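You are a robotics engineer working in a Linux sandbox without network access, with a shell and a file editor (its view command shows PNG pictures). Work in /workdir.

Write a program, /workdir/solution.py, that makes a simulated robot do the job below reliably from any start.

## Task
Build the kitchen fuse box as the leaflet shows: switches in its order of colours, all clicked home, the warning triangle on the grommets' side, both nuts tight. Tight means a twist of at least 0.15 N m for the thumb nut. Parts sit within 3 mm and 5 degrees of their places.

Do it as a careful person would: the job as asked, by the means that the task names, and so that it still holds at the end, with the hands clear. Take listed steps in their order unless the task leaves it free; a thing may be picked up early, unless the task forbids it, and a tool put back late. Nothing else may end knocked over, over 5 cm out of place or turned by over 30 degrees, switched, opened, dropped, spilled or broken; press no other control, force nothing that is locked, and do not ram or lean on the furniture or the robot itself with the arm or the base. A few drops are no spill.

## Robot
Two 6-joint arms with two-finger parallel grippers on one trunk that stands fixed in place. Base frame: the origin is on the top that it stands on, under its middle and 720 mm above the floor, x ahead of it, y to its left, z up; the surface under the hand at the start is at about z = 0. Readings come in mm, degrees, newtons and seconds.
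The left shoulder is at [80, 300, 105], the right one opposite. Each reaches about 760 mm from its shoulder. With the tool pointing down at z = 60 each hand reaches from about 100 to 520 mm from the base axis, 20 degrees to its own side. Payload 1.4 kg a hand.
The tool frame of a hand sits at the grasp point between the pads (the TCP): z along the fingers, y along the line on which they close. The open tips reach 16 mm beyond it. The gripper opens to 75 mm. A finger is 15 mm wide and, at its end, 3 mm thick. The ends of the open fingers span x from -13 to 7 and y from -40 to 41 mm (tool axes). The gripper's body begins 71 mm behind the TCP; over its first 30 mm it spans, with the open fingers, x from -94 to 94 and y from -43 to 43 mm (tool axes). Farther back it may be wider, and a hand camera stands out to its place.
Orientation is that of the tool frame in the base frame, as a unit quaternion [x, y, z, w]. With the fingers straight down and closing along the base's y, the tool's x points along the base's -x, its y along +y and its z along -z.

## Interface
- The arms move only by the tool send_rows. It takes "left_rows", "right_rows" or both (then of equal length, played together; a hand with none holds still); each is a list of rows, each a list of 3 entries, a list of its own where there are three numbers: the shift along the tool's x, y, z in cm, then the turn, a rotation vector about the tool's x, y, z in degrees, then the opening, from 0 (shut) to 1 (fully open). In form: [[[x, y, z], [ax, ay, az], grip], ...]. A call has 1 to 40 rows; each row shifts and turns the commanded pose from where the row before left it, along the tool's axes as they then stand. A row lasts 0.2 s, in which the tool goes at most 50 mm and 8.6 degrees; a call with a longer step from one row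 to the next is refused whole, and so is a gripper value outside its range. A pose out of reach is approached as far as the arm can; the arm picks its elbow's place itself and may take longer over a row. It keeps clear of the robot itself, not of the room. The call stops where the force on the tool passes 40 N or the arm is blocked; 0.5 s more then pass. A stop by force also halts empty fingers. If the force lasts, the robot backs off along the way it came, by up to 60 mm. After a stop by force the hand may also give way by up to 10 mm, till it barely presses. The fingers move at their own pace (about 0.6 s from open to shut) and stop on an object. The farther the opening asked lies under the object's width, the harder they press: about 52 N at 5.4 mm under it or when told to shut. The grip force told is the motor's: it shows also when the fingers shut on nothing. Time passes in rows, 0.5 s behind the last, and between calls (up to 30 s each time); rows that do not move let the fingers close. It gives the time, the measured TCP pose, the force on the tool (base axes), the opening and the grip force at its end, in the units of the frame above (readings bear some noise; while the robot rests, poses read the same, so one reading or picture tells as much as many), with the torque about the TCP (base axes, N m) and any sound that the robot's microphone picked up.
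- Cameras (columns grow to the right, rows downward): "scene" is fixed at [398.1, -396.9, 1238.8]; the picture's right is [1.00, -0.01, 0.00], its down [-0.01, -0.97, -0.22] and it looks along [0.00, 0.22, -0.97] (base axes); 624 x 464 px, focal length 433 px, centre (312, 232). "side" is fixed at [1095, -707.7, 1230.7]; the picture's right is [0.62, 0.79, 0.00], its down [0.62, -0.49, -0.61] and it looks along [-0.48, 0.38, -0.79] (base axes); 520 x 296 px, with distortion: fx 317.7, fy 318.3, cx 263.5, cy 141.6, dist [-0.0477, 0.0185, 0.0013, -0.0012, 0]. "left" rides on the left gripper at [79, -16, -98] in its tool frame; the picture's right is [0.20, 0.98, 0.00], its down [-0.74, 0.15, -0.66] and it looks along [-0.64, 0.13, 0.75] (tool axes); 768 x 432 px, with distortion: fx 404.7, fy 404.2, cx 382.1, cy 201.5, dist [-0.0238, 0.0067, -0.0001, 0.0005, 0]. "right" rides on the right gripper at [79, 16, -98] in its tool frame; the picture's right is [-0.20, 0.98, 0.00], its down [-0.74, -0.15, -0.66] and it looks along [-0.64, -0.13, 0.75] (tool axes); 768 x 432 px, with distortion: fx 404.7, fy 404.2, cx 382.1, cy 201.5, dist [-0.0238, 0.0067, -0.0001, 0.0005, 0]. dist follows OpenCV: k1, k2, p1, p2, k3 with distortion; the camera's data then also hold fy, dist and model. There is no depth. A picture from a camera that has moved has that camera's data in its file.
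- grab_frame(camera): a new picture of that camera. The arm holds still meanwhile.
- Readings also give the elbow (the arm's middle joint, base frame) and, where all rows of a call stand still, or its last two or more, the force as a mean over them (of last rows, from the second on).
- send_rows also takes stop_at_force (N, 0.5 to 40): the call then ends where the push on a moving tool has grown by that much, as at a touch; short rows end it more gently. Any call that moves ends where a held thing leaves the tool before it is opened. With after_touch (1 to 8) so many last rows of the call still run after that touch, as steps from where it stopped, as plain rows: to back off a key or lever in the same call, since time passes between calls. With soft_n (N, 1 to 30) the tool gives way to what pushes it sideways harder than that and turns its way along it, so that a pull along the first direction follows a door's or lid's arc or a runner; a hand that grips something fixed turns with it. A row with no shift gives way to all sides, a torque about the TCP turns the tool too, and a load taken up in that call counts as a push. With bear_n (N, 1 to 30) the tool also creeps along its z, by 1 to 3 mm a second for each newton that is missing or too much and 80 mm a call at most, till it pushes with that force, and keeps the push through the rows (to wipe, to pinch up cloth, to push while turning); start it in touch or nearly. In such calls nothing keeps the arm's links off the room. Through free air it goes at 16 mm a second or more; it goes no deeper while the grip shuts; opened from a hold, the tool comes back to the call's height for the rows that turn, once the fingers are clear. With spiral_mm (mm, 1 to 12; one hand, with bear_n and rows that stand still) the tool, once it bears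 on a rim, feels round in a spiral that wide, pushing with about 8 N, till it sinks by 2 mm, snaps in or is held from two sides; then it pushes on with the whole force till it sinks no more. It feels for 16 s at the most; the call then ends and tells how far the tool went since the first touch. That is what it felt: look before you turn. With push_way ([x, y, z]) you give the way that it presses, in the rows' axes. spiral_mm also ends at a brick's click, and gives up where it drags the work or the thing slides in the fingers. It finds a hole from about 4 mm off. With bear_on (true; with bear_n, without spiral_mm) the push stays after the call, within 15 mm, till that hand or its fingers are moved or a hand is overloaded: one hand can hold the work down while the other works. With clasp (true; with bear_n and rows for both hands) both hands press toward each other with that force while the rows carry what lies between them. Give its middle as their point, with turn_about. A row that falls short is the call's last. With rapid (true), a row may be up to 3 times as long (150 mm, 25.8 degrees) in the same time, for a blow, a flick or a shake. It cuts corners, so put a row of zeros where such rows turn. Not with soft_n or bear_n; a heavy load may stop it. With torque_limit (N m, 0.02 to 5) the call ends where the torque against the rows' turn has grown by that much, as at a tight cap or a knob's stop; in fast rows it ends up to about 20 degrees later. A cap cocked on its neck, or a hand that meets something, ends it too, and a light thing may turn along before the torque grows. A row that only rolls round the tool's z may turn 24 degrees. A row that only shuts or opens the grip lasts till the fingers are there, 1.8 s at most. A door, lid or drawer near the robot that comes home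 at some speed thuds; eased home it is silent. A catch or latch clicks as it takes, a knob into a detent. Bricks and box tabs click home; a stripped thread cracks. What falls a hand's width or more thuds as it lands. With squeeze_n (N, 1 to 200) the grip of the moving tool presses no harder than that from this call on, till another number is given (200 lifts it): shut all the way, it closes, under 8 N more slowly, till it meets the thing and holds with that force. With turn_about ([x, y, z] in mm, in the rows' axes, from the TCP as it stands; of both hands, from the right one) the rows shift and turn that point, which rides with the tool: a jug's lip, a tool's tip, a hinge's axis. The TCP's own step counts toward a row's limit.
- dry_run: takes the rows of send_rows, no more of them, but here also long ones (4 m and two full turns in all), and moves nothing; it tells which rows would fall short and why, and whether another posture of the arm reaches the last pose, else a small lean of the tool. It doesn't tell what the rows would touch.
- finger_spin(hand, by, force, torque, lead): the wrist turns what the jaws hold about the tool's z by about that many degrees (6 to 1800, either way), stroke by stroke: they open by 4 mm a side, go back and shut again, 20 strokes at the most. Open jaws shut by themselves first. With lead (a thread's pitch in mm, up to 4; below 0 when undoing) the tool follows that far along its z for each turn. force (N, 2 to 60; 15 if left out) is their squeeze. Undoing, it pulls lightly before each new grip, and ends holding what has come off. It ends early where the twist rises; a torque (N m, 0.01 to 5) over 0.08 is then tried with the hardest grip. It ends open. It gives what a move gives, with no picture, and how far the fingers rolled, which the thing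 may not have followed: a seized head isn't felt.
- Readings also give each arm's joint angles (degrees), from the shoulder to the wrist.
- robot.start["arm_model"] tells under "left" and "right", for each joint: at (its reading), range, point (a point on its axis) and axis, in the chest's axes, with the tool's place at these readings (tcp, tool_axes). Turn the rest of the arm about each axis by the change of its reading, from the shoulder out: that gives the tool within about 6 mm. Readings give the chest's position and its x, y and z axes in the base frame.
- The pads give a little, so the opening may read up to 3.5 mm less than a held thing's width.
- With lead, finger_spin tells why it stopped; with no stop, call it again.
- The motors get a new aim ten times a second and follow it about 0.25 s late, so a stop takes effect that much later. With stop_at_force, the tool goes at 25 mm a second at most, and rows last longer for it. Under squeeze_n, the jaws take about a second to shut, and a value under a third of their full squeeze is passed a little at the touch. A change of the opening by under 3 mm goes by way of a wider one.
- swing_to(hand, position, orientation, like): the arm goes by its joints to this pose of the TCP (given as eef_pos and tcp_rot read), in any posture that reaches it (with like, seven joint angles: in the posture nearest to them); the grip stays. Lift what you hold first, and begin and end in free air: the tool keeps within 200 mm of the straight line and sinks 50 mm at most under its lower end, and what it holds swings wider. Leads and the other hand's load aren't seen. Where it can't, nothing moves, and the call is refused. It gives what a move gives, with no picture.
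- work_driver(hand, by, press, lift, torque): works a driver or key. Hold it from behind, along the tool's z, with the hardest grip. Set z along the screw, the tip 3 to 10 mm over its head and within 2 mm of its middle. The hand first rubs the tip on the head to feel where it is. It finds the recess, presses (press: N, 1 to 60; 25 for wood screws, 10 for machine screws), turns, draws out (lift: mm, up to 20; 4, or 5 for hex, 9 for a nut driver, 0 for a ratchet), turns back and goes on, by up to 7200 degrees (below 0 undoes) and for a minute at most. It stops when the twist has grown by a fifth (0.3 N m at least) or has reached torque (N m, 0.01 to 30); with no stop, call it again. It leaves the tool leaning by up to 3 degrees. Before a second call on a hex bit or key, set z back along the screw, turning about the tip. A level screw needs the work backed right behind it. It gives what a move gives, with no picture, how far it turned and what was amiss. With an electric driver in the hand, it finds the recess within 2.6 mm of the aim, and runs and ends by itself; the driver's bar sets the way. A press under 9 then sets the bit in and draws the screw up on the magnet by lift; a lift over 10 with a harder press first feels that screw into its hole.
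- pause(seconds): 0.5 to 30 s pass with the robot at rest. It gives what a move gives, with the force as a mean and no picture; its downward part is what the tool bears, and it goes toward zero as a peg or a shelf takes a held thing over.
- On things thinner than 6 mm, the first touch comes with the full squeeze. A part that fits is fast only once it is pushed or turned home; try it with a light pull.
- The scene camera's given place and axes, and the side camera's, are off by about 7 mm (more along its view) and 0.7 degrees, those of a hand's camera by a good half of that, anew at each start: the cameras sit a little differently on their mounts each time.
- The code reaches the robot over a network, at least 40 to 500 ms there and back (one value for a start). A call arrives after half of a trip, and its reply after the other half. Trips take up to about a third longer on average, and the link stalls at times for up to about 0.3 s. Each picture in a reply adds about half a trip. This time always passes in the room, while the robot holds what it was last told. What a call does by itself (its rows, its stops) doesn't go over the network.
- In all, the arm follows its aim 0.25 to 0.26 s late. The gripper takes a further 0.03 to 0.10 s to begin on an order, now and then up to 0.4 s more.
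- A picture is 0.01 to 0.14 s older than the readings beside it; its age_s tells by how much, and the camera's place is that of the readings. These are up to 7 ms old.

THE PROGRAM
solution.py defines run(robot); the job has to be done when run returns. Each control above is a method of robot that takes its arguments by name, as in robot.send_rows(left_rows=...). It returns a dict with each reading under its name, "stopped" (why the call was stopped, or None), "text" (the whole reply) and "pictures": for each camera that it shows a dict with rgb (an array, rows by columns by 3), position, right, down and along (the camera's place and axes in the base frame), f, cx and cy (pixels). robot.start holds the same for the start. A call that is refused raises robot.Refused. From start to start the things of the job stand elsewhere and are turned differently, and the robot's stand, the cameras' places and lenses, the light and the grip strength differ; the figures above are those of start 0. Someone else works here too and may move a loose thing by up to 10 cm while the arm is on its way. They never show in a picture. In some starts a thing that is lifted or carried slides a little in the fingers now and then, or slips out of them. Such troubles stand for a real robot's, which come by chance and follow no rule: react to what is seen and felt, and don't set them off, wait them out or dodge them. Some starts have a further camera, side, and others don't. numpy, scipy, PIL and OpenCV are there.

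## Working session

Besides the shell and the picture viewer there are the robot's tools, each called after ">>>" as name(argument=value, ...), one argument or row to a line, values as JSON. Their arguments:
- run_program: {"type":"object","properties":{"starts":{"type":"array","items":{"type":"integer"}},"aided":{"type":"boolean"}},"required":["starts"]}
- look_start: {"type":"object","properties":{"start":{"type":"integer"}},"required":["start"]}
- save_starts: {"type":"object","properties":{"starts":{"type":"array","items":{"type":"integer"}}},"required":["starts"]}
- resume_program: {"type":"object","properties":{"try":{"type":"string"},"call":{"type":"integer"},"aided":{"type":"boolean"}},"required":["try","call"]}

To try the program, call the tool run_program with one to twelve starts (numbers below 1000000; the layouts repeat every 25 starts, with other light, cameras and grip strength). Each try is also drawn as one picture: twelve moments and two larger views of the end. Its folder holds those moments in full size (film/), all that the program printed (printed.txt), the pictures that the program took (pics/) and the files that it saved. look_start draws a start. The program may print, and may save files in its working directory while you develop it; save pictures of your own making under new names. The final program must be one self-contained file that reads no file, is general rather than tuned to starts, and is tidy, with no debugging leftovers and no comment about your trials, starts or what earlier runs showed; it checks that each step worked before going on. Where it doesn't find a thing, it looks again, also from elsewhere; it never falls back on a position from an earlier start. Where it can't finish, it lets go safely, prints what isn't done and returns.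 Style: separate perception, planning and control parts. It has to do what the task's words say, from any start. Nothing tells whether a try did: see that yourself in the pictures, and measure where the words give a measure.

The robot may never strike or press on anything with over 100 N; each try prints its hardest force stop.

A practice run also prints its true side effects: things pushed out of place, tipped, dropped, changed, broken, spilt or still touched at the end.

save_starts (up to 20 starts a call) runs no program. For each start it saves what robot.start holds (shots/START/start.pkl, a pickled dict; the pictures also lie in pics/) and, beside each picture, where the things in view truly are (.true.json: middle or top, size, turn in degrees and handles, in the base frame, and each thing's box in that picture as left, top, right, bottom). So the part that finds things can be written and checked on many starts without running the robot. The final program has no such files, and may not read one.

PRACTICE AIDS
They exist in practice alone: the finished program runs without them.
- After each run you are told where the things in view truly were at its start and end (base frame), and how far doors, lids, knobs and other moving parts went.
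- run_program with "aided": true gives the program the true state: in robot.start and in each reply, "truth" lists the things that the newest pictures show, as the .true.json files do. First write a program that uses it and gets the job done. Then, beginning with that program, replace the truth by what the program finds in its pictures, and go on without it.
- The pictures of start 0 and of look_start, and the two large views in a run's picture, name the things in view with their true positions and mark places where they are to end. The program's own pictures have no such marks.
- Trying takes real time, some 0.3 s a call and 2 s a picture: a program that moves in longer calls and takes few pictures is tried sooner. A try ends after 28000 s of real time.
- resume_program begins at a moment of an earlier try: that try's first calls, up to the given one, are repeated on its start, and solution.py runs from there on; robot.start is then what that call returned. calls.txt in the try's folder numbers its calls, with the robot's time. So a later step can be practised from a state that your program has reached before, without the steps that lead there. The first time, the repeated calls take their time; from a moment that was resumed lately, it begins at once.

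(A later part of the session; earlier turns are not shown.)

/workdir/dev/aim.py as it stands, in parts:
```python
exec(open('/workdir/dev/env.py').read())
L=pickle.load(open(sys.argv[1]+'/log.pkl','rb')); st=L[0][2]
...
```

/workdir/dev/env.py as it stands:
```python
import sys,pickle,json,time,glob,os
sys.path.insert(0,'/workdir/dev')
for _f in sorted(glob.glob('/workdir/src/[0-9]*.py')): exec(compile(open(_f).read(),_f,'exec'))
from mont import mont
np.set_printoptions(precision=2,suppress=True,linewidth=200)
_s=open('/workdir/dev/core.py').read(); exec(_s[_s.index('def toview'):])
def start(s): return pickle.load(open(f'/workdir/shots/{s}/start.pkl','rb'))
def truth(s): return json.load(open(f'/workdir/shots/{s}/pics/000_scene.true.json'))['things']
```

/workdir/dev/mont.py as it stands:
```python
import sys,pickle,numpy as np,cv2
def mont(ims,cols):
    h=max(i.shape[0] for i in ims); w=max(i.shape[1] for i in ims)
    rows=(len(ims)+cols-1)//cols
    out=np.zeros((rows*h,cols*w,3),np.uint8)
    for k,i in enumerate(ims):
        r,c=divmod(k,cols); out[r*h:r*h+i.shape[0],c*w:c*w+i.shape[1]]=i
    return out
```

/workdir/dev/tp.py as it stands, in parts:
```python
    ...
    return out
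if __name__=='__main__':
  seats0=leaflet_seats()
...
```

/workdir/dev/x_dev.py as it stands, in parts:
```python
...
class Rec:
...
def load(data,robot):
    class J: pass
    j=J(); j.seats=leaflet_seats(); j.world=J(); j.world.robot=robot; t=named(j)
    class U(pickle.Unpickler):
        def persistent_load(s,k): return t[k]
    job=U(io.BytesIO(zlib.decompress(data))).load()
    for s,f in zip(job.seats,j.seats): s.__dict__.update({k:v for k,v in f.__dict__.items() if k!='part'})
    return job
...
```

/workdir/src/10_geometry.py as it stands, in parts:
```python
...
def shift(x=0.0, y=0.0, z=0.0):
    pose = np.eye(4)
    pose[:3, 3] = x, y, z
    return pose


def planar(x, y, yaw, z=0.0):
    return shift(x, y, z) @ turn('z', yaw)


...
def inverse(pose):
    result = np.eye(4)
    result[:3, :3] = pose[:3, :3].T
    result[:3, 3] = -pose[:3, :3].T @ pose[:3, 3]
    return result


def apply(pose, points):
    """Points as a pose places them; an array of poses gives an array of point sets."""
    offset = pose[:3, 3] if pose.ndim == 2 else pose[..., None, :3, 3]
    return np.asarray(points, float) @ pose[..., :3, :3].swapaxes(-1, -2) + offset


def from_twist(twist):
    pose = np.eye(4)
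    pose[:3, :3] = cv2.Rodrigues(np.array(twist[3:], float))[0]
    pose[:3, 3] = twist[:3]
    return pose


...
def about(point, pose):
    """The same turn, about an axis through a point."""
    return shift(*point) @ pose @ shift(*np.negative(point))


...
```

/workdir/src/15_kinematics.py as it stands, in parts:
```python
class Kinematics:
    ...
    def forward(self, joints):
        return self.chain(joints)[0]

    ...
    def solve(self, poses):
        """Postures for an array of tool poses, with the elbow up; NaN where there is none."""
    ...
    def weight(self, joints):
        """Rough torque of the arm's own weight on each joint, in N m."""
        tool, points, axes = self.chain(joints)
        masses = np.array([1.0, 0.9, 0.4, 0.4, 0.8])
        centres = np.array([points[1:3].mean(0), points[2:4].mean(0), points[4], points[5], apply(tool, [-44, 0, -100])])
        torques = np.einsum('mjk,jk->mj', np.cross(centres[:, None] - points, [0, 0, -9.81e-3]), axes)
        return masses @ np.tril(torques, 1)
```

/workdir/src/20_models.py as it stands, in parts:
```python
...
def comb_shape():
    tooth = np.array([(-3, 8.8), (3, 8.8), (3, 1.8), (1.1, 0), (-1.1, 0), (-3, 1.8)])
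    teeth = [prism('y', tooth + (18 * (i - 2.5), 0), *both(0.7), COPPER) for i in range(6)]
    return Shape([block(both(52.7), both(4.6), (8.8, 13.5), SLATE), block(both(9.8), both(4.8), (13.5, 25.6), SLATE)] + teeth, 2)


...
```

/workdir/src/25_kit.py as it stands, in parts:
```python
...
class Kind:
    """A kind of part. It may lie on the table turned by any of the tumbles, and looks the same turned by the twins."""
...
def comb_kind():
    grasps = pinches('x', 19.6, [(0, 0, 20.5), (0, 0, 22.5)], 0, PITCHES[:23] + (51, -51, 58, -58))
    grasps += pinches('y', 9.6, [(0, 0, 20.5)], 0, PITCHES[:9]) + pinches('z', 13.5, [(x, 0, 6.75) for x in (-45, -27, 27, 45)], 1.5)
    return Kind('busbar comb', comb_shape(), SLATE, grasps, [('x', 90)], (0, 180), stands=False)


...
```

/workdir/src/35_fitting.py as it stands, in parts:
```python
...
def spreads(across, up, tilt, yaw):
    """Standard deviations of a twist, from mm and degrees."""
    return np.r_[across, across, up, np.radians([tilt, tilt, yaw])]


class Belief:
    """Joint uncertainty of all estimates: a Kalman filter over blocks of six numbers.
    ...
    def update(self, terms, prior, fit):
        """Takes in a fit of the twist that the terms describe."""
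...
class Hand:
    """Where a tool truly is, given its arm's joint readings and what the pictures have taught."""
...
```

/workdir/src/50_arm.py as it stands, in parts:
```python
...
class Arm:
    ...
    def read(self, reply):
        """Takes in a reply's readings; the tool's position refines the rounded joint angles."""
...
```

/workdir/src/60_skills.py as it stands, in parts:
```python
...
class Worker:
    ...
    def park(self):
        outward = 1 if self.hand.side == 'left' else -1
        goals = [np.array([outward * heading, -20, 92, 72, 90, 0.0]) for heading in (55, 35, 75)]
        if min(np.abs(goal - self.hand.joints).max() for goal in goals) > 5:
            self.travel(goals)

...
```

```bash
cd /workdir; export OMP_NUM_THREADS=1 OPENBLAS_NUM_THREADS=1; python3 - <<'E'
p='/workdir/src/60_skills.py'; s=open(p).read()
s=s.replace('''        outward = 1 if self.hand.side == 'left' else -1
        goals = [np.array([outward * heading, -20, 92, 72, 90, 0.0]) for heading in (55, 35, 75)]''','''        goals = [np.array([heading, -20, 92, 72, 90, 0.0]) for heading in (-55, -35, -75)]''')
open(p,'w').write(s)
E
cat > dev/ba.py <<'E'
exec(open('/workdir/dev/env.py').read())
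from scipy.optimize import least_squares
d=pickle.load(open('/workdir/runs/016_start0/obs.pkl','rb')); st=start(0)
side=sys.argv[1]; O=[o for o in d['OBS'] if o['side']==side]
h=Hand(Belief(),st,side); m=h.model; mount0=h.camera.local
ns=sorted({o['n'] for o in O}); Q={o['n']:o for o in O}
W={n:m.weight(Q[n]['q']) for n in ns}
pieces=sorted({o['piece'] for o in O if o['piece']>=0})
T0={i:d['poses'][i] for i in pieces}
tr=truth(0)
for i in pieces:
    if i:
        t=min(tr,key=lambda t:np.linalg.norm(np.array(t['centre'][:2])-apply(T0[i],[0,0,12 if d['names'][i]=='busbar comb' else 0])[:2]))
        T0[i]=planar(*t['centre'][:2],t['yaw'])@(Kind('',comb_shape(),0,[],[('x',90)]).rests[1] if t['tilt']>45 else np.eye(4))
T0[0]=planar(329.5,-179.7,-90)
for o in O:
    e,v=np.linalg.eigh(o['info']); S=np.diag(spreads(.15,.15,.06,.06)**2)
    I=o['info']; I2=I@np.linalg.inv(np.eye(6)+S@I); e,v=np.linalg.eigh((I2+I2.T)/2); o['L']=(v*np.sqrt(np.maximum(e,0))).T
    o['ml']=np.linalg.solve(I+np.diag(spreads(10,10,5,5)**-2.),o['grad'])
def fit(blocks,slack=0.01,verbose=False):
    B=dict(off=np.full(6,3.),base=spreads(15,15,.01,.01),mount=spreads(3,3,.5,.5)); B.update(blocks)
    for i in pieces: B[i]=spreads(.35,.3,.1,.35) if i else spreads(2,1.5,.05,.5)
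    for n in ns: B['s%d'%n]=np.full(6,slack) if np.ndim(slack)==0 else slack
    keys=list(B); sig=np.concatenate([B[k] for k in keys]); idx={k:slice(6*i,6*i+6) for i,k in enumerate(keys)}
    def model(x):
        g=lambda k:x[idx[k]] if k in idx else np.zeros(6)
        mt=mount0@from_twist(g('mount')); cams={}
        for n in ns:
            q=Q[n]['q']; e=g('off')+g('sag')*W[n]+g('back')*Q[n]['dirs']+g('gback')*np.tanh(W[n]/.1)+g('sin')*np.sin(np.radians(q))+g('cos')*np.cos(np.radians(q))+g('scale')*(q-m.home)/100+g('s%d'%n)
            q=q+e
            if 'g0' in idx:
                a=np.radians(q-m.home)[:,None,None]; M=np.eye(4)+np.sin(a)*m.screws+(1-np.cos(a))*(m.screws@m.screws); T=np.eye(4)
                for j in range(6): T=T@about(m.points[j],from_twist(g('g%d'%j)))@M[j]
                T=T@m.tool
            else: T=m.forward(q)
            cams[n]=inverse(from_twist(g('base'))@T@mt)
        P={i:shift(*T0[i][:3,3])@from_twist(g(i))@shift(*-T0[i][:3,3])@T0[i] for i in pieces}
        rel=np.array([inverse(o['rel'])@(inverse(mt) if o['piece']<0 else cams[o['n']]@P[o['piece']]) for o in O])
        tw=np.c_[rel[:,:3,3],Rotation.from_matrix(rel[:,:3,:3]).as_rotvec()]
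        return np.array([o['L']@(t-o['ml']) for o,t in zip(O,tw)]).ravel()
    z=np.zeros(len(sig))
    for it in range(5):
        r=model(z*sig); J=np.array([(model((z+1e-3*np.eye(len(z))[k])*sig)-r)/1e-3 for k in range(len(z))]).T if it<3 else J
        c=(r.reshape(-1,6)**2).sum(1); w=np.repeat(1/np.sqrt(1+c/30) if it else np.ones(len(c)),6)
        H=J.T@(J*w[:,None])+np.eye(len(z)); z=z-np.linalg.solve(H,J.T@(w*r)+z)
    r=model(z*sig); c=(r.reshape(-1,6)**2).sum(1); x=z*sig
    ev=(60*(np.sqrt(1+c/30)-1)).sum()+z@z+np.linalg.slogdet(H)[1]
    print(list(blocks),'slack',slack,'chi2/obs %.1f median %.1f prior %.0f evidence %.0f'%(c.mean(),np.median(c),z@z,ev))
    for k in ['off']+list(blocks): print('    ',k,x[idx[k]]*([1,1,1,57,57,57] if k[0]=='g' and len(k)==2 else 1))
    print('     box',x[idx[0]]*[1,1,1,57,57,57],'base',x[idx['base']][:3],'slack rms',np.sqrt(np.mean([x[idx['s%d'%n]]**2 for n in ns],0)))
    if verbose:
        for n in ns: print(n,Q[n]['q'].round(),x[idx['s%d'%n]],W[n].round(1),Q[n]['dirs'])
    return x,idx,c
if __name__=='__main__':
    print(len(O),len(ns))
    sag=dict(sag=np.array([.001,.1,.1,.5,.5,.5]))
    fit({}); fit(sag); fit({**sag,'back':np.full(6,.3)}); fit({**sag,'gback':np.full(6,.3)}); fit({**sag,'scale':np.full(6,1.)}); fit({**sag,'sin':np.full(6,1.),'cos':np.full(6,1.)})
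    fit({**sag,**{'g%d'%j:spreads(1,1,.3,.3) for j in range(6)}}); fit(sag,.2,True)
E
python3 dev/ba.py left > /tmp/l.txt & python3 dev/ba.py right > /tmp/r.txt; wait; head -48 /tmp/l.txt; head -48 /tmp/r.txt
```

```text
155 30
[] slack 0.01 chi2/obs 17.5 median 14.7 prior 709 evidence 3302
     off [-0.42  0.63 -1.48  1.14 -1.17 -4.01]
     box [-0.47 -1.26  2.67 -0.2   0.13 -0.07] base [-1.35 -0.92 -4.04] slack rms [0.02 0.01 0.01 0.01 0.02 0.01]
['sag'] slack 0.01 chi2/obs 10.1 median 7.3 prior 458 evidence 2185
     off [-0.43 -0.68 -0.88  0.42 -1.15 -4.08]
     sag [ 0.    0.09  0.09  0.3   0.91 -0.01]
     box [-0.02 -0.14  1.77 -0.11  0.2  -0.01] base [ 0.04 -1.79 -1.97] slack rms [0.02 0.01 0.01 0.01 0.01 0.  ]
['sag', 'back'] slack 0.01 chi2/obs 10.0 median 7.0 prior 434 evidence 2194
     off [-0.42 -0.64 -0.9   0.43 -1.14 -4.09]
     sag [ 0.    0.09  0.09  0.29  0.93 -0.01]
     back [-0.01  0.01  0.   -0.    0.02 -0.06]
     box [ 0.03 -0.18  1.72 -0.11  0.19 -0.02] base [-0.04 -1.82 -1.95] slack rms [0.02 0.01 0.01 0.01 0.01 0.  ]
['sag', 'gback'] slack 0.01 chi2/obs 9.6 median 6.9 prior 448 evidence 2128
     off [-0.44 -1.13 -0.72  0.3  -1.14 -4.08]
     sag [ 0.    0.09  0.08  0.27  0.46 -0.01]
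     gback [ 0.    0.48 -0.01  0.06  0.13 -0.04]
     box [-0.06 -0.21  1.92 -0.12  0.2  -0.01] base [-0.06 -1.77 -1.71] slack rms [0.02 0.01 0.01 0.01 0.01 0.  ]
['sag', 'scale'] slack 0.01 chi2/obs 10.0 median 7.3 prior 446 evidence 2194
     off [-0.42 -0.49 -1.08  0.51 -1.13 -4.08]
     sag [ 0.    0.08  0.1   0.31  0.39 -0.01]
     scale [ 0.01  0.42  0.2  -0.08 -0.53  0.  ]
     box [ 0.   -0.28  1.74 -0.1   0.19 -0.01] base [-0.05 -1.79 -2.27] slack rms [0.02 0.01 0.01 0.01 0.01 0.  ]
['sag', 'sin', 'cos'] slack 0.01 chi2/obs 9.6 median 7.1 prior 420 evidence 2148
     off [-0.23 -2.21 -0.87  0.16 -1.04 -4.05]
     sag [ 0.    0.15  0.14  0.35 -1.2  -0.01]
     sin [-0.1  -0.1  -0.33  0.26 -0.09  0.02]
     cos [-0.19  1.24 -0.2   0.04  1.35 -0.05]
     box [ 0.14 -0.34  1.72 -0.11  0.19  0.02] base [-0.12 -1.83 -1.99] slack rms [0.01 0.01 0.01 0.01 0.01 0.  ]
['sag', 'g0', 'g1', 'g2', 'g3', 'g4', 'g5'] slack 0.01 chi2/obs 5.8 median 5.0 prior 212 evidence 1459
     off [-0.47  0.87 -1.48  0.49 -1.41 -4.12]
     sag [ 0.    0.04  0.11  0.24  0.58 -0.  ]
     g0 [-0.   -0.01 -0.02  0.03 -1.19  0.  ]
     g1 [-2.04 -0.02 -0.02  0.01  0.01  0.01]
     g2 [ 0.05 -0.05 -0.02  0.1  -0.02  0.06]
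     g3 [ 0.05 -0.05  0.05  0.18  0.   -0.45]
     g4 [ 0.13 -0.05 -0.87 -0.01 -0.03  0.43]
     g5 [ 0.14  0.03  1.42 -0.01  0.   -0.04]
     box [-0.02 -0.15 -0.53  0.01  0.04 -0.11] base [-0.45 -2.32 -3.99] slack rms [0.01 0.   0.01 0.01 0.01 0.  ]
['sag'] slack 0.2 chi2/obs 2.1 median 1.1 prior 173 evidence 1272
     off [-0.42  0.03 -1.01  0.81 -0.72 -4.19]
     sag [ 0.    0.04 -0.03  0.23  0.22  0.  ]
     box [-0.01 -0.69  0.05 -0.04  0.05 -0.01] base [-3.49 -2.66 -3.62] slack rms [0.15 0.14 0.13 0.1  0.27 0.16]
4 [31. 29. 63. 72. 39. 88.] [-0.07 -0.14 -0.09  0.01  0.13 -0.11] [0.  9.4 5.5 0.6 0.5 0. ] [ 1.  1. -1. -1. -1.  1.]
6 [ 36.  35.  72.  53.  41. 100.] [-0.14 -0.1   0.09  0.12  0.15 -0.29] [ 0.  10.2  5.8  0.7  0.5  0. ] [ 1.  1.  1. -1.  1.  1.]
8 [ 11.   8.  94.  79.  78. -85.] [-0.37 -0.1  -0.1  -0.07 -0.01 -0.13] [ 0.   6.3  5.2  0.1  0.1 -0. ] [-1. -1.  1.  1.  1. -1.]
10 [ 21. -11. 104.  71.  95.  63.] [ 0.2  -0.04  0.03 -0.12 -0.22  0.14] [ 0.   4.1  5.6  0.7 -0.1 -0. ] [ 1. -1.  1. -1.  1.  1.]
12 [ 51. -18. 123.  79.  75.  36.] [-0.16  0.21  0.1  -0.12  0.14  0.09] [ 0.   2.8  5.1  0.   0.2 -0. ] [ 1. -1.  1.  1. -1. -1.]
119 27
[] slack 0.01 chi2/obs 16.5 median 12.4 prior 528 evidence 2449
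     off [-0.18  0.3  -0.91 -2.06 -0.66  2.56]
     box [ 0.46 -0.21 -1.39  0.01  0.29  0.01] base [-12.14  -2.84  -1.95] slack rms [0.02 0.01 0.01 0.01 0.02 0.  ]
['sag'] slack 0.01 chi2/obs 7.1 median 5.1 prior 247 evidence 1338
     off [-0.14 -0.75 -0.75 -2.72 -0.66  2.56]
     sag [0.   0.07 0.15 0.28 1.24 0.  ]
     box [ 0.33 -0.23 -0.55  0.02  0.22 -0.03] base [-10.97  -2.39   1.23] slack rms [0.02 0.01 0.01 0.01 0.01 0.  ]
['sag', 'back'] slack 0.01 chi2/obs 7.0 median 4.9 prior 239 evidence 1365
     off [-0.14 -0.81 -0.65 -2.72 -0.65  2.55]
     sag [0.   0.07 0.14 0.28 1.24 0.  ]
     back [ 0.01 -0.03 -0.02 -0.    0.   -0.02]
     box [ 0.39 -0.22 -0.58  0.02  0.22 -0.02] base [-10.9   -2.31   1.19] slack rms [0.02 0.01 0.01 0.01 0.01 0.  ]
['sag', 'gback'] slack 0.01 chi2/obs 5.8 median 3.8 prior 185 evidence 1154
     off [-0.14 -0.65 -0.16 -2.93 -0.64  2.59]
     sag [0.   0.06 0.07 0.22 0.15 0.  ]
     gback [ 0.   -0.01 -0.    0.12  0.28  0.  ]
     box [ 0.29 -0.17 -0.66  0.03  0.22  0.  ] base [-11.1   -2.28   1.98] slack rms [0.01 0.   0.01 0.01 0.01 0.  ]
['sag', 'scale'] slack 0.01 chi2/obs 6.7 median 4.8 prior 260 evidence 1338
     off [-0.15 -1.2  -0.79 -2.37 -0.68  2.56]
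     sag [0.   0.12 0.1  0.17 2.81 0.  ]
     scale [ 0.02 -0.69 -0.01 -0.46  1.7  -0.02]
     box [ 0.38 -0.2  -0.55  0.02  0.21 -0.02] base [-10.95  -2.34  -0.36] slack rms [0.01 0.01 0.01 0.01 0.01 0.  ]
['sag', 'sin', 'cos'] slack 0.01 chi2/obs 7.0 median 5.0 prior 229 evidence 1362
     off [-0.17 -1.04 -0.89 -3.32 -0.55  2.51]
     sag [0.   0.1  0.09 0.22 0.3  0.  ]
     sin [ 0.01 -0.25  0.2   0.8  -0.11 -0.  ]
     cos [0.03 0.09 0.02 0.57 0.62 0.12]
     box [ 0.35 -0.22 -0.52  0.01  0.22 -0.05] base [-10.95  -2.31  -0.13] slack rms [0.02 0.01 0.01 0.01 0.01 0.  ]
['sag', 'g0', 'g1', 'g2', 'g3', 'g4', 'g5'] slack 0.01 chi2/obs 5.2 median 3.9 prior 139 evidence 1089
     off [-0.2  -0.04 -0.47 -2.59 -0.94  2.64]
     sag [0.   0.05 0.09 0.26 0.92 0.  ]
     g0 [-0.05 -0.01 -0.    0.06 -0.76 -0.  ]
     g1 [ 0.21 -0.46 -0.   -0.51 -0.01  0.01]
     g2 [ 0.05 -0.46  0.07  0.18 -0.    0.11]
     g3 [-0.09 -0.46 -0.06  0.06 -0.03  0.05]
     g4 [ 0.18 -0.46 -0.14  0.01 -0.01 -0.11]
     g5 [ 0.19 -0.71  1.22  0.05 -0.12 -0.03]
     box [ 0.08 -0.07  0.05 -0.06  0.07 -0.02] base [-11.66  -2.32  -0.45] slack rms [0.01 0.   0.01 0.01 0.01 0.  ]
['sag'] slack 0.2 chi2/obs 1.5 median 1.0 prior 94 evidence 964
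     off [-0.06 -0.53 -0.2  -2.66 -0.42  2.57]
     sag [0.   0.05 0.02 0.17 0.54 0.  ]
     box [ 0.11 -0.41 -0.12 -0.04  0.07 -0.01] base [-12.86  -2.22   1.16] slack rms [0.13 0.08 0.05 0.08 0.19 0.14]
68 [ 36.  -6. 105.  76. 101. -24.] [ 0.06 -0.02  0.09  0.04  0.06  0.07] [ 0.   4.5  5.4  0.3 -0.1 -0. ] [ 1. -1.  1. -1.  1. -1.]
70 [ 15.  -9. 106.  77.  82. -47.] [ 0.03 -0.08 -0.01  0.03  0.15 -0.13] [ 0.   4.2  5.4  0.3  0.1 -0. ] [-1. -1.  1.  1. -1. -1.]
72 [-34.  15.  91.  61.  96.  62.] [ 0.24 -0.06  0.03  0.06 -0.39  0.17] [ 0.   7.6  5.6  0.6 -0.1  0. ] [-1.  1. -1. -1.  1.  1.]
77 [ -2. -16. 114.  73. 104.  92.] [ 0.    0.18  0.07 -0.2  -0.24  0.05] [ 0.   3.4  5.4  0.4 -0.2  0. ] [-1. -1.  1.  0.  0.  1.]
80 [  51.   40.   54.   65.   83. -110.] [-0.13  0.07  0.01 -0.08  0.17 -0.16] [ 0.  10.8  5.8  0.8  0.1 -0. ] [ 1.  1. -1. -1. -1. -1.]
```

```bash
cd /workdir; export OMP_NUM_THREADS=1 OPENBLAS_NUM_THREADS=1; python3 - <<'E'
p='/workdir/dev/ba.py'; s=open(p).read()
s=s.replace("            cams[n]=inverse(from_twist(g('base'))@T@mt)","            T=about(m.base,from_twist(g('gB')))@T@from_twist(g('gT')); T=about(T[:3,3],from_twist(g('gO')))@T\n            cams[n]=inverse(from_twist(g('base'))@T@mt)")
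s=s[:s.index("    fit({}); fit(sag)")]+'''    e=1e-3; gb={'gback':np.array([e,e,e,.3,.3,e])}; B={'gB':spreads(e,e,1,1)}; T={'gT':spreads(1.5,1.5,.5,.5)}; R={'gO':spreads(e,e,1,1)}
    for ms in ([B],[T],[R],[B,T],[R,T],[B,R,T],[B,T,gb],[R,T,gb]): fit({k:v for a in [sag]+ms for k,v in a.items()})
'''
open(p,'w').write(s)
E
python3 dev/ba.py left > /tmp/l.txt & python3 dev/ba.py right > /tmp/r.txt; wait; grep -v "box" /tmp/l.txt; grep -v box /tmp/r.txt
```

```text
155 30
['sag', 'gB'] slack 0.01 chi2/obs 6.6 median 5.4 prior 219 evidence 1524
     off [-0.41  0.72 -1.02  0.43 -1.22 -4.09]
     sag [ 0.    0.07  0.06  0.35  1.09 -0.  ]
     gB [ 0.   -0.   -0.   -0.09 -1.37  0.05]
['sag', 'gT'] slack 0.01 chi2/obs 6.9 median 5.0 prior 418 evidence 1762
     off [-0.44 -0.43 -0.15  0.32 -1.15 -4.05]
     sag [ 0.    0.07 -0.04  0.24  0.08  0.01]
     gT [ 1.2  -0.06 -2.93  0.01  0.32  0.12]
['sag', 'gO'] slack 0.01 chi2/obs 9.0 median 6.1 prior 378 evidence 2002
     off [-0.46 -0.1  -0.71  0.63 -1.24 -4.01]
     sag [ 0.    0.06 -0.    0.41  0.87 -0.  ]
     gO [-0.   -0.   -0.   -0.01 -0.47 -0.12]
['sag', 'gB', 'gT'] slack 0.01 chi2/obs 4.4 median 3.5 prior 195 evidence 1222
     off [-0.43  0.85 -0.66  0.42 -1.23 -4.07]
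     sag [ 0.    0.05 -0.02  0.34  0.74  0.01]
     gB [ 0.   -0.   -0.    0.   -1.25  0.05]
     gT [ 1.17  0.08 -1.21  0.04  0.34  0.1 ]
['sag', 'gO', 'gT'] slack 0.01 chi2/obs 6.6 median 4.8 prior 365 evidence 1688
     off [-0.49 -0.08 -0.16  0.47 -1.24 -3.96]
     sag [ 0.    0.05 -0.09  0.33  0.21  0.01]
     gO [-0.   -0.   -0.    0.05 -0.34 -0.12]
     gT [ 1.07  0.17 -2.41  0.03  0.33  0.09]
['sag', 'gB', 'gO', 'gT'] slack 0.01 chi2/obs 4.4 median 3.5 prior 195 evidence 1242
     off [-0.43  0.85 -0.69  0.41 -1.23 -4.07]
     sag [ 0.    0.05 -0.02  0.33  0.74  0.01]
     gB [ 0.   -0.   -0.   -0.01 -1.26  0.05]
     gO [ 0.   -0.   -0.    0.01  0.02  0.01]
     gT [ 1.17  0.08 -1.21  0.04  0.34  0.1 ]
['sag', 'gB', 'gT', 'gback'] slack 0.01 chi2/obs 4.0 median 2.7 prior 161 evidence 1141
     off [-0.43  0.78  0.1  -0.07 -1.25 -4.06]
     sag [ 0.    0.05 -0.1   0.28  0.33  0.01]
     gB [ 0.   -0.   -0.    0.08 -1.2   0.05]
     gT [ 1.22  0.1  -1.59  0.04  0.3   0.1 ]
     gback [0.   0.   0.   0.21 0.09 0.  ]
['sag', 'gO', 'gT', 'gback'] slack 0.01 chi2/obs 5.9 median 4.4 prior 352 evidence 1598
     off [-0.48 -0.06  0.6   0.02 -1.27 -4.  ]
     sag [ 0.    0.05 -0.17  0.26 -0.24  0.01]
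     gO [-0.   -0.   -0.    0.06 -0.36 -0.06]
     gT [ 1.07  0.16 -2.72  0.03  0.3   0.1 ]
     gback [0.   0.   0.   0.22 0.11 0.  ]
119 27
['sag', 'gB'] slack 0.01 chi2/obs 6.0 median 4.6 prior 173 evidence 1165
     off [-0.14 -0.01 -0.97 -2.73 -0.7   2.58]
     sag [0.   0.05 0.17 0.28 1.26 0.  ]
     gB [-0.   -0.    0.    0.07 -0.75 -0.02]
['sag', 'gT'] slack 0.01 chi2/obs 4.7 median 2.8 prior 227 evidence 1091
     off [-0.14 -0.52 -0.16 -2.88 -0.63  2.42]
     sag [0.   0.05 0.05 0.35 0.91 0.  ]
     gT [ 1.18 -0.04 -1.19 -0.07  0.25  0.07]
['sag', 'gO'] slack 0.01 chi2/obs 6.8 median 5.0 prior 222 evidence 1305
     off [-0.16 -0.3  -0.89 -2.65 -0.71  2.61]
     sag [0.   0.04 0.15 0.29 1.24 0.  ]
     gO [-0.   -0.    0.    0.02 -0.33  0.06]
['sag', 'gB', 'gT'] slack 0.01 chi2/obs 4.0 median 2.2 prior 158 evidence 965
     off [-0.14  0.07 -0.44 -2.87 -0.67  2.44]
     sag [ 0.    0.04  0.08  0.35  1.01 -0.  ]
     gB [-0.   -0.    0.    0.03 -0.64 -0.01]
     gT [ 1.07 -0.03 -0.91 -0.06  0.26  0.07]
['sag', 'gO', 'gT'] slack 0.01 chi2/obs 4.6 median 2.4 prior 198 evidence 1071
     off [-0.18 -0.18 -0.38 -2.83 -0.71  2.49]
     sag [0.   0.03 0.07 0.36 0.99 0.  ]
     gO [-0.   -0.    0.   -0.06 -0.3   0.1 ]
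     gT [ 1.14 -0.2  -0.83 -0.08  0.26  0.09]
['sag', 'gB', 'gO', 'gT'] slack 0.01 chi2/obs 3.8 median 2.4 prior 152 evidence 960
     off [-0.13 -0.01 -0.34 -2.95 -0.64  2.44]
     sag [ 0.    0.05  0.08  0.34  0.99 -0.  ]
     gB [-0.   -0.   -0.    0.08 -0.96 -0.01]
     gO [-0.   -0.   -0.   -0.    0.31  0.  ]
     gT [ 1.07  0.04 -1.05 -0.06  0.26  0.06]
['sag', 'gB', 'gT', 'gback'] slack 0.01 chi2/obs 3.2 median 1.9 prior 100 evidence 837
     off [-0.14  0.11  0.23 -3.13 -0.65  2.44]
     sag [ 0.    0.04 -0.01  0.25 -0.   -0.  ]
     gB [-0.   -0.    0.    0.03 -0.64 -0.01]
     gT [ 0.9   0.02 -1.36 -0.1   0.19  0.07]
     gback [ 0.    0.    0.    0.14  0.23 -0.  ]
['sag', 'gO', 'gT', 'gback'] slack 0.01 chi2/obs 3.7 median 2.4 prior 130 evidence 925
     off [-0.17 -0.05  0.16 -2.98 -0.68  2.48]
     sag [ 0.    0.02 -0.01  0.27 -0.17 -0.  ]
     gO [-0.   -0.    0.   -0.03 -0.36  0.07]
     gT [ 0.91 -0.15 -1.31 -0.12  0.19  0.08]
     gback [ 0.   -0.    0.    0.11  0.26 -0.  ]
```

```bash
cd /workdir; cat > /tmp/lag.py <<'E'
exec(open('/workdir/dev/env.py').read())
d=pickle.load(open('/workdir/runs/016_start0/obs.pkl','rb'))
for side in ('left','right'):
    L=[l for l in d['LAG'] if l[0]==side]
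    q,D,W,lag=(np.array([l[k] for l in L]) for k in (1,2,3,4))
    for j in range(6):
        ok=D[:,j]!=0; w=W[ok,j] if j not in (0,5) else W[ok,1]
        w=w-np.mean(w)
        A=np.c_[np.ones(ok.sum()),D[ok,j],w,D[ok,j]*w]; c=np.linalg.lstsq(A,lag[ok,j],rcond=None)[0]
        print(side,j+1,ok.sum(),c,'rms',np.std(lag[ok,j]-A@c).round(2),'w',W[ok,j].mean().round(1),np.std(w).round(1))
    if side=='left':
        for i in range(len(L)): print(q[i].round(),W[i].round(1),(lag[i]*(D[i]!=0)).round(2))
E
python3 /tmp/lag.py
```

```text
left 1 29 [ 0.14  0.65 -0.03 -0.01] rms 0.11 w 0.0 2.8
left 2 31 [-0.22  1.37 -0.04  0.12] rms 0.18 w 6.1 2.9
left 3 31 [ 0.03  0.97  0.13 -0.07] rms 0.24 w 5.5 0.3
left 4 29 [-0.21  1.01 -0.12  0.  ] rms 0.16 w 0.5 0.4
left 5 28 [ 0.04  1.15 -0.1   0.09] rms 0.12 w 0.1 0.2
left 6 29 [ 0.13  1.09 -0.02  0.01] rms 0.15 w -0.0 2.8
[31. 29. 63. 72. 39. 88.] [0.  9.4 5.5 0.6 0.5 0. ] [ 0.6   1.4  -1.12 -1.29 -1.23  1.09]
[ 36.  35.  72.  53.  41. 100.] [ 0.  10.2  5.8  0.7  0.5  0. ] [ 0.6   1.36  1.28 -1.5   1.15  1.13]
[ 11.   8.  94.  79.  78. -85.] [ 0.   6.3  5.2  0.2  0.1 -0. ] [-0.66 -1.56  1.02  0.76  1.19 -1.03]
[ 21. -11. 104.  71.  95.  63.] [ 0.   4.2  5.6  0.6 -0.1 -0. ] [ 0.64 -0.95  0.88 -1.3   1.04  1.01]
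[ 51. -18. 123.  79.  75.  36.] [ 0.   2.8  5.1  0.   0.2 -0. ] [ 0.64 -0.8   0.86  0.95 -1.16 -1.1 ]
[53. 14. 82. 72. 89. -3.] [ 0.   7.4  5.6  0.5  0.  -0. ] [ 0.6   1.14 -1.09 -0.97  1.26 -1.02]
[20.  2. 97. 70. 98. 44.] [ 0.   5.8  5.5  0.5 -0.1 -0. ] [-0.59 -1.5   0.94 -0.    1.16  1.11]
[13. 35. 59. 62. 92. 97.] [ 0.  10.4  5.9  0.9 -0.  -0. ] [-0.61  1.41 -0.82 -1.25 -1.15  0.97]
[ 7. 12. 88. 79. 79. 11.] [ 0.   6.9  5.2  0.2  0.1 -0. ] [-0.64 -1.72  1.    0.83 -1.27 -1.08]
[ 43.  25.  80.  51.  55. 102.] [ 0.   9.1  5.9  0.8  0.3 -0. ] [ 0.66  1.35 -1.05 -1.37 -1.    1.36]
[60. 30. 68. 55. 88. 62.] [ 0. 10.  6.  1.  0. -0.] [ 0.6   1.53 -0.82  0.55  1.17 -1.01]
[ 5. 14. 90. 63. 89. 89.] [ 0.   7.5  5.6  0.5  0.  -0. ] [ 0.   -1.86  1.22 -1.37  0.    0.  ]
[ 61.  34.  69.  53.  95. 104.] [ 0.  10.3  5.9  0.9 -0.1 -0. ] [-0.    2.    0.18 -0.75 -0.   -0.  ]
[ 23. -12. 100.  76.  96.  66.] [ 0.   3.9  5.5  0.7 -0.1 -0. ] [-0.54 -1.32  1.09  0.77  0.   -0.93]
[ 47.  -0. 124.  74.  74.  48.] [ 0.   4.4  4.4 -0.4  0.2  0. ] [ 0.88  1.04  0.7  -1.19 -1.29 -0.9 ]
[  54.   25.   61.   70.   84. -102.] [0.  9.  5.7 0.8 0.1 0. ] [ 0.75  1.27 -0.69 -1.11  1.24 -0.94]
[ 46. -15. 107.  67. 104. -53.] [ 0.   3.8  5.7  0.8 -0.2  0. ] [-0.54 -0.99  0.91 -1.3   1.26  1.29]
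[32. 31. 61. 72. 40. 94.] [0.  9.5 5.5 0.6 0.5 0. ] [-0.46  1.47 -1.11  0.79 -1.15  1.36]
[13. 13. 82. 72. 93. 17.] [ 0.   7.3  5.5  0.5 -0.  -0. ] [-0.55 -1.85  1.01  0.    1.17 -1.08]
[  7.  30.  69.  68. 102.  88.] [ 0.   9.4  5.6  0.6 -0.1 -0. ] [-0.47  1.03 -0.36 -1.31  1.22  1.12]
[-15.   9.  99.  74.  43. 102.] [0.  6.3 5.1 0.1 0.5 0. ] [-0.56 -1.69  1.2   0.73 -1.33  1.1 ]
[ 44. -13. 105.  64.  96. -73.] [ 0.   4.1  5.8  0.9 -0.1  0. ] [ 0.93 -1.36  1.34 -1.56  1.23 -1.07]
[33.  6. 86. 80. 65. -3.] [ 0.   6.2  5.4  0.4  0.3 -0. ] [-0.46  1.08 -1.05  0.85 -1.02  1.33]
[ -0. -15. 104.  75.  72.  47.] [ 0.   3.6  5.6  0.6  0.2 -0. ] [-0.32 -1.38  1.25 -1.4   1.44  1.5 ]
[ 51. -17. 125.  76.  75.  35.] [ 0.   2.8  5.1  0.   0.2 -0. ] [ 0.89 -1.    0.96  0.79  1.06 -0.85]
[ 45.   9. 105.  71. 124. -35.] [ 0.   6.3  5.   0.  -0.4  0. ] [-0.49  0.95 -0.8  -1.24  1.27 -0.98]
[ 13. -25. 127.  80. 102.  16.] [ 0.   1.9  5.1  0.1 -0.1  0. ] [-0.34 -1.28  1.22  1.04 -1.24  1.3 ]
[ 80. -25. 125.  80.  91. -97.] [ 0.   2.   5.2  0.2 -0.   0. ] [ 1.03  0.95  0.73 -1.03 -0.97 -0.41]
[ -2. -42. 130.  81.  94.  21.] [ 0.   0.1  5.4  0.5 -0.  -0. ] [ 1.06  0.67  1.11 -1.2   1.01  1.24]
[ 45.   9. 105.  70. 124. -36.] [ 0.   6.3  5.   0.  -0.4  0. ] [ 0.88  1.34 -1.22 -1.04  1.18 -0.8 ]
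[ 55. -20.  92.  72.  90.   0.] [ 0.   2.9  5.5  1.2  0.  -0. ] [ 1.21 -1.02 -0.87  0.87 -0.82  1.3 ]
right 1 26 [-0.01  0.6  -0.01  0.  ] rms 0.09 w 0.0 2.3
right 2 28 [-0.17  1.27 -0.05  0.16] rms 0.17 w 5.9 2.3
right 3 25 [-0.18  1.19  0.13  0.19] rms 0.23 w 5.5 0.2
right 4 21 [0.04 1.34 0.02 0.3 ] rms 0.18 w 0.4 0.3
right 5 23 [0.03 1.19 0.19 0.3 ] rms 0.12 w 0.0 0.2
right 6 27 [0.07 0.84 0.   0.01] rms 0.17 w 0.0 2.3
```

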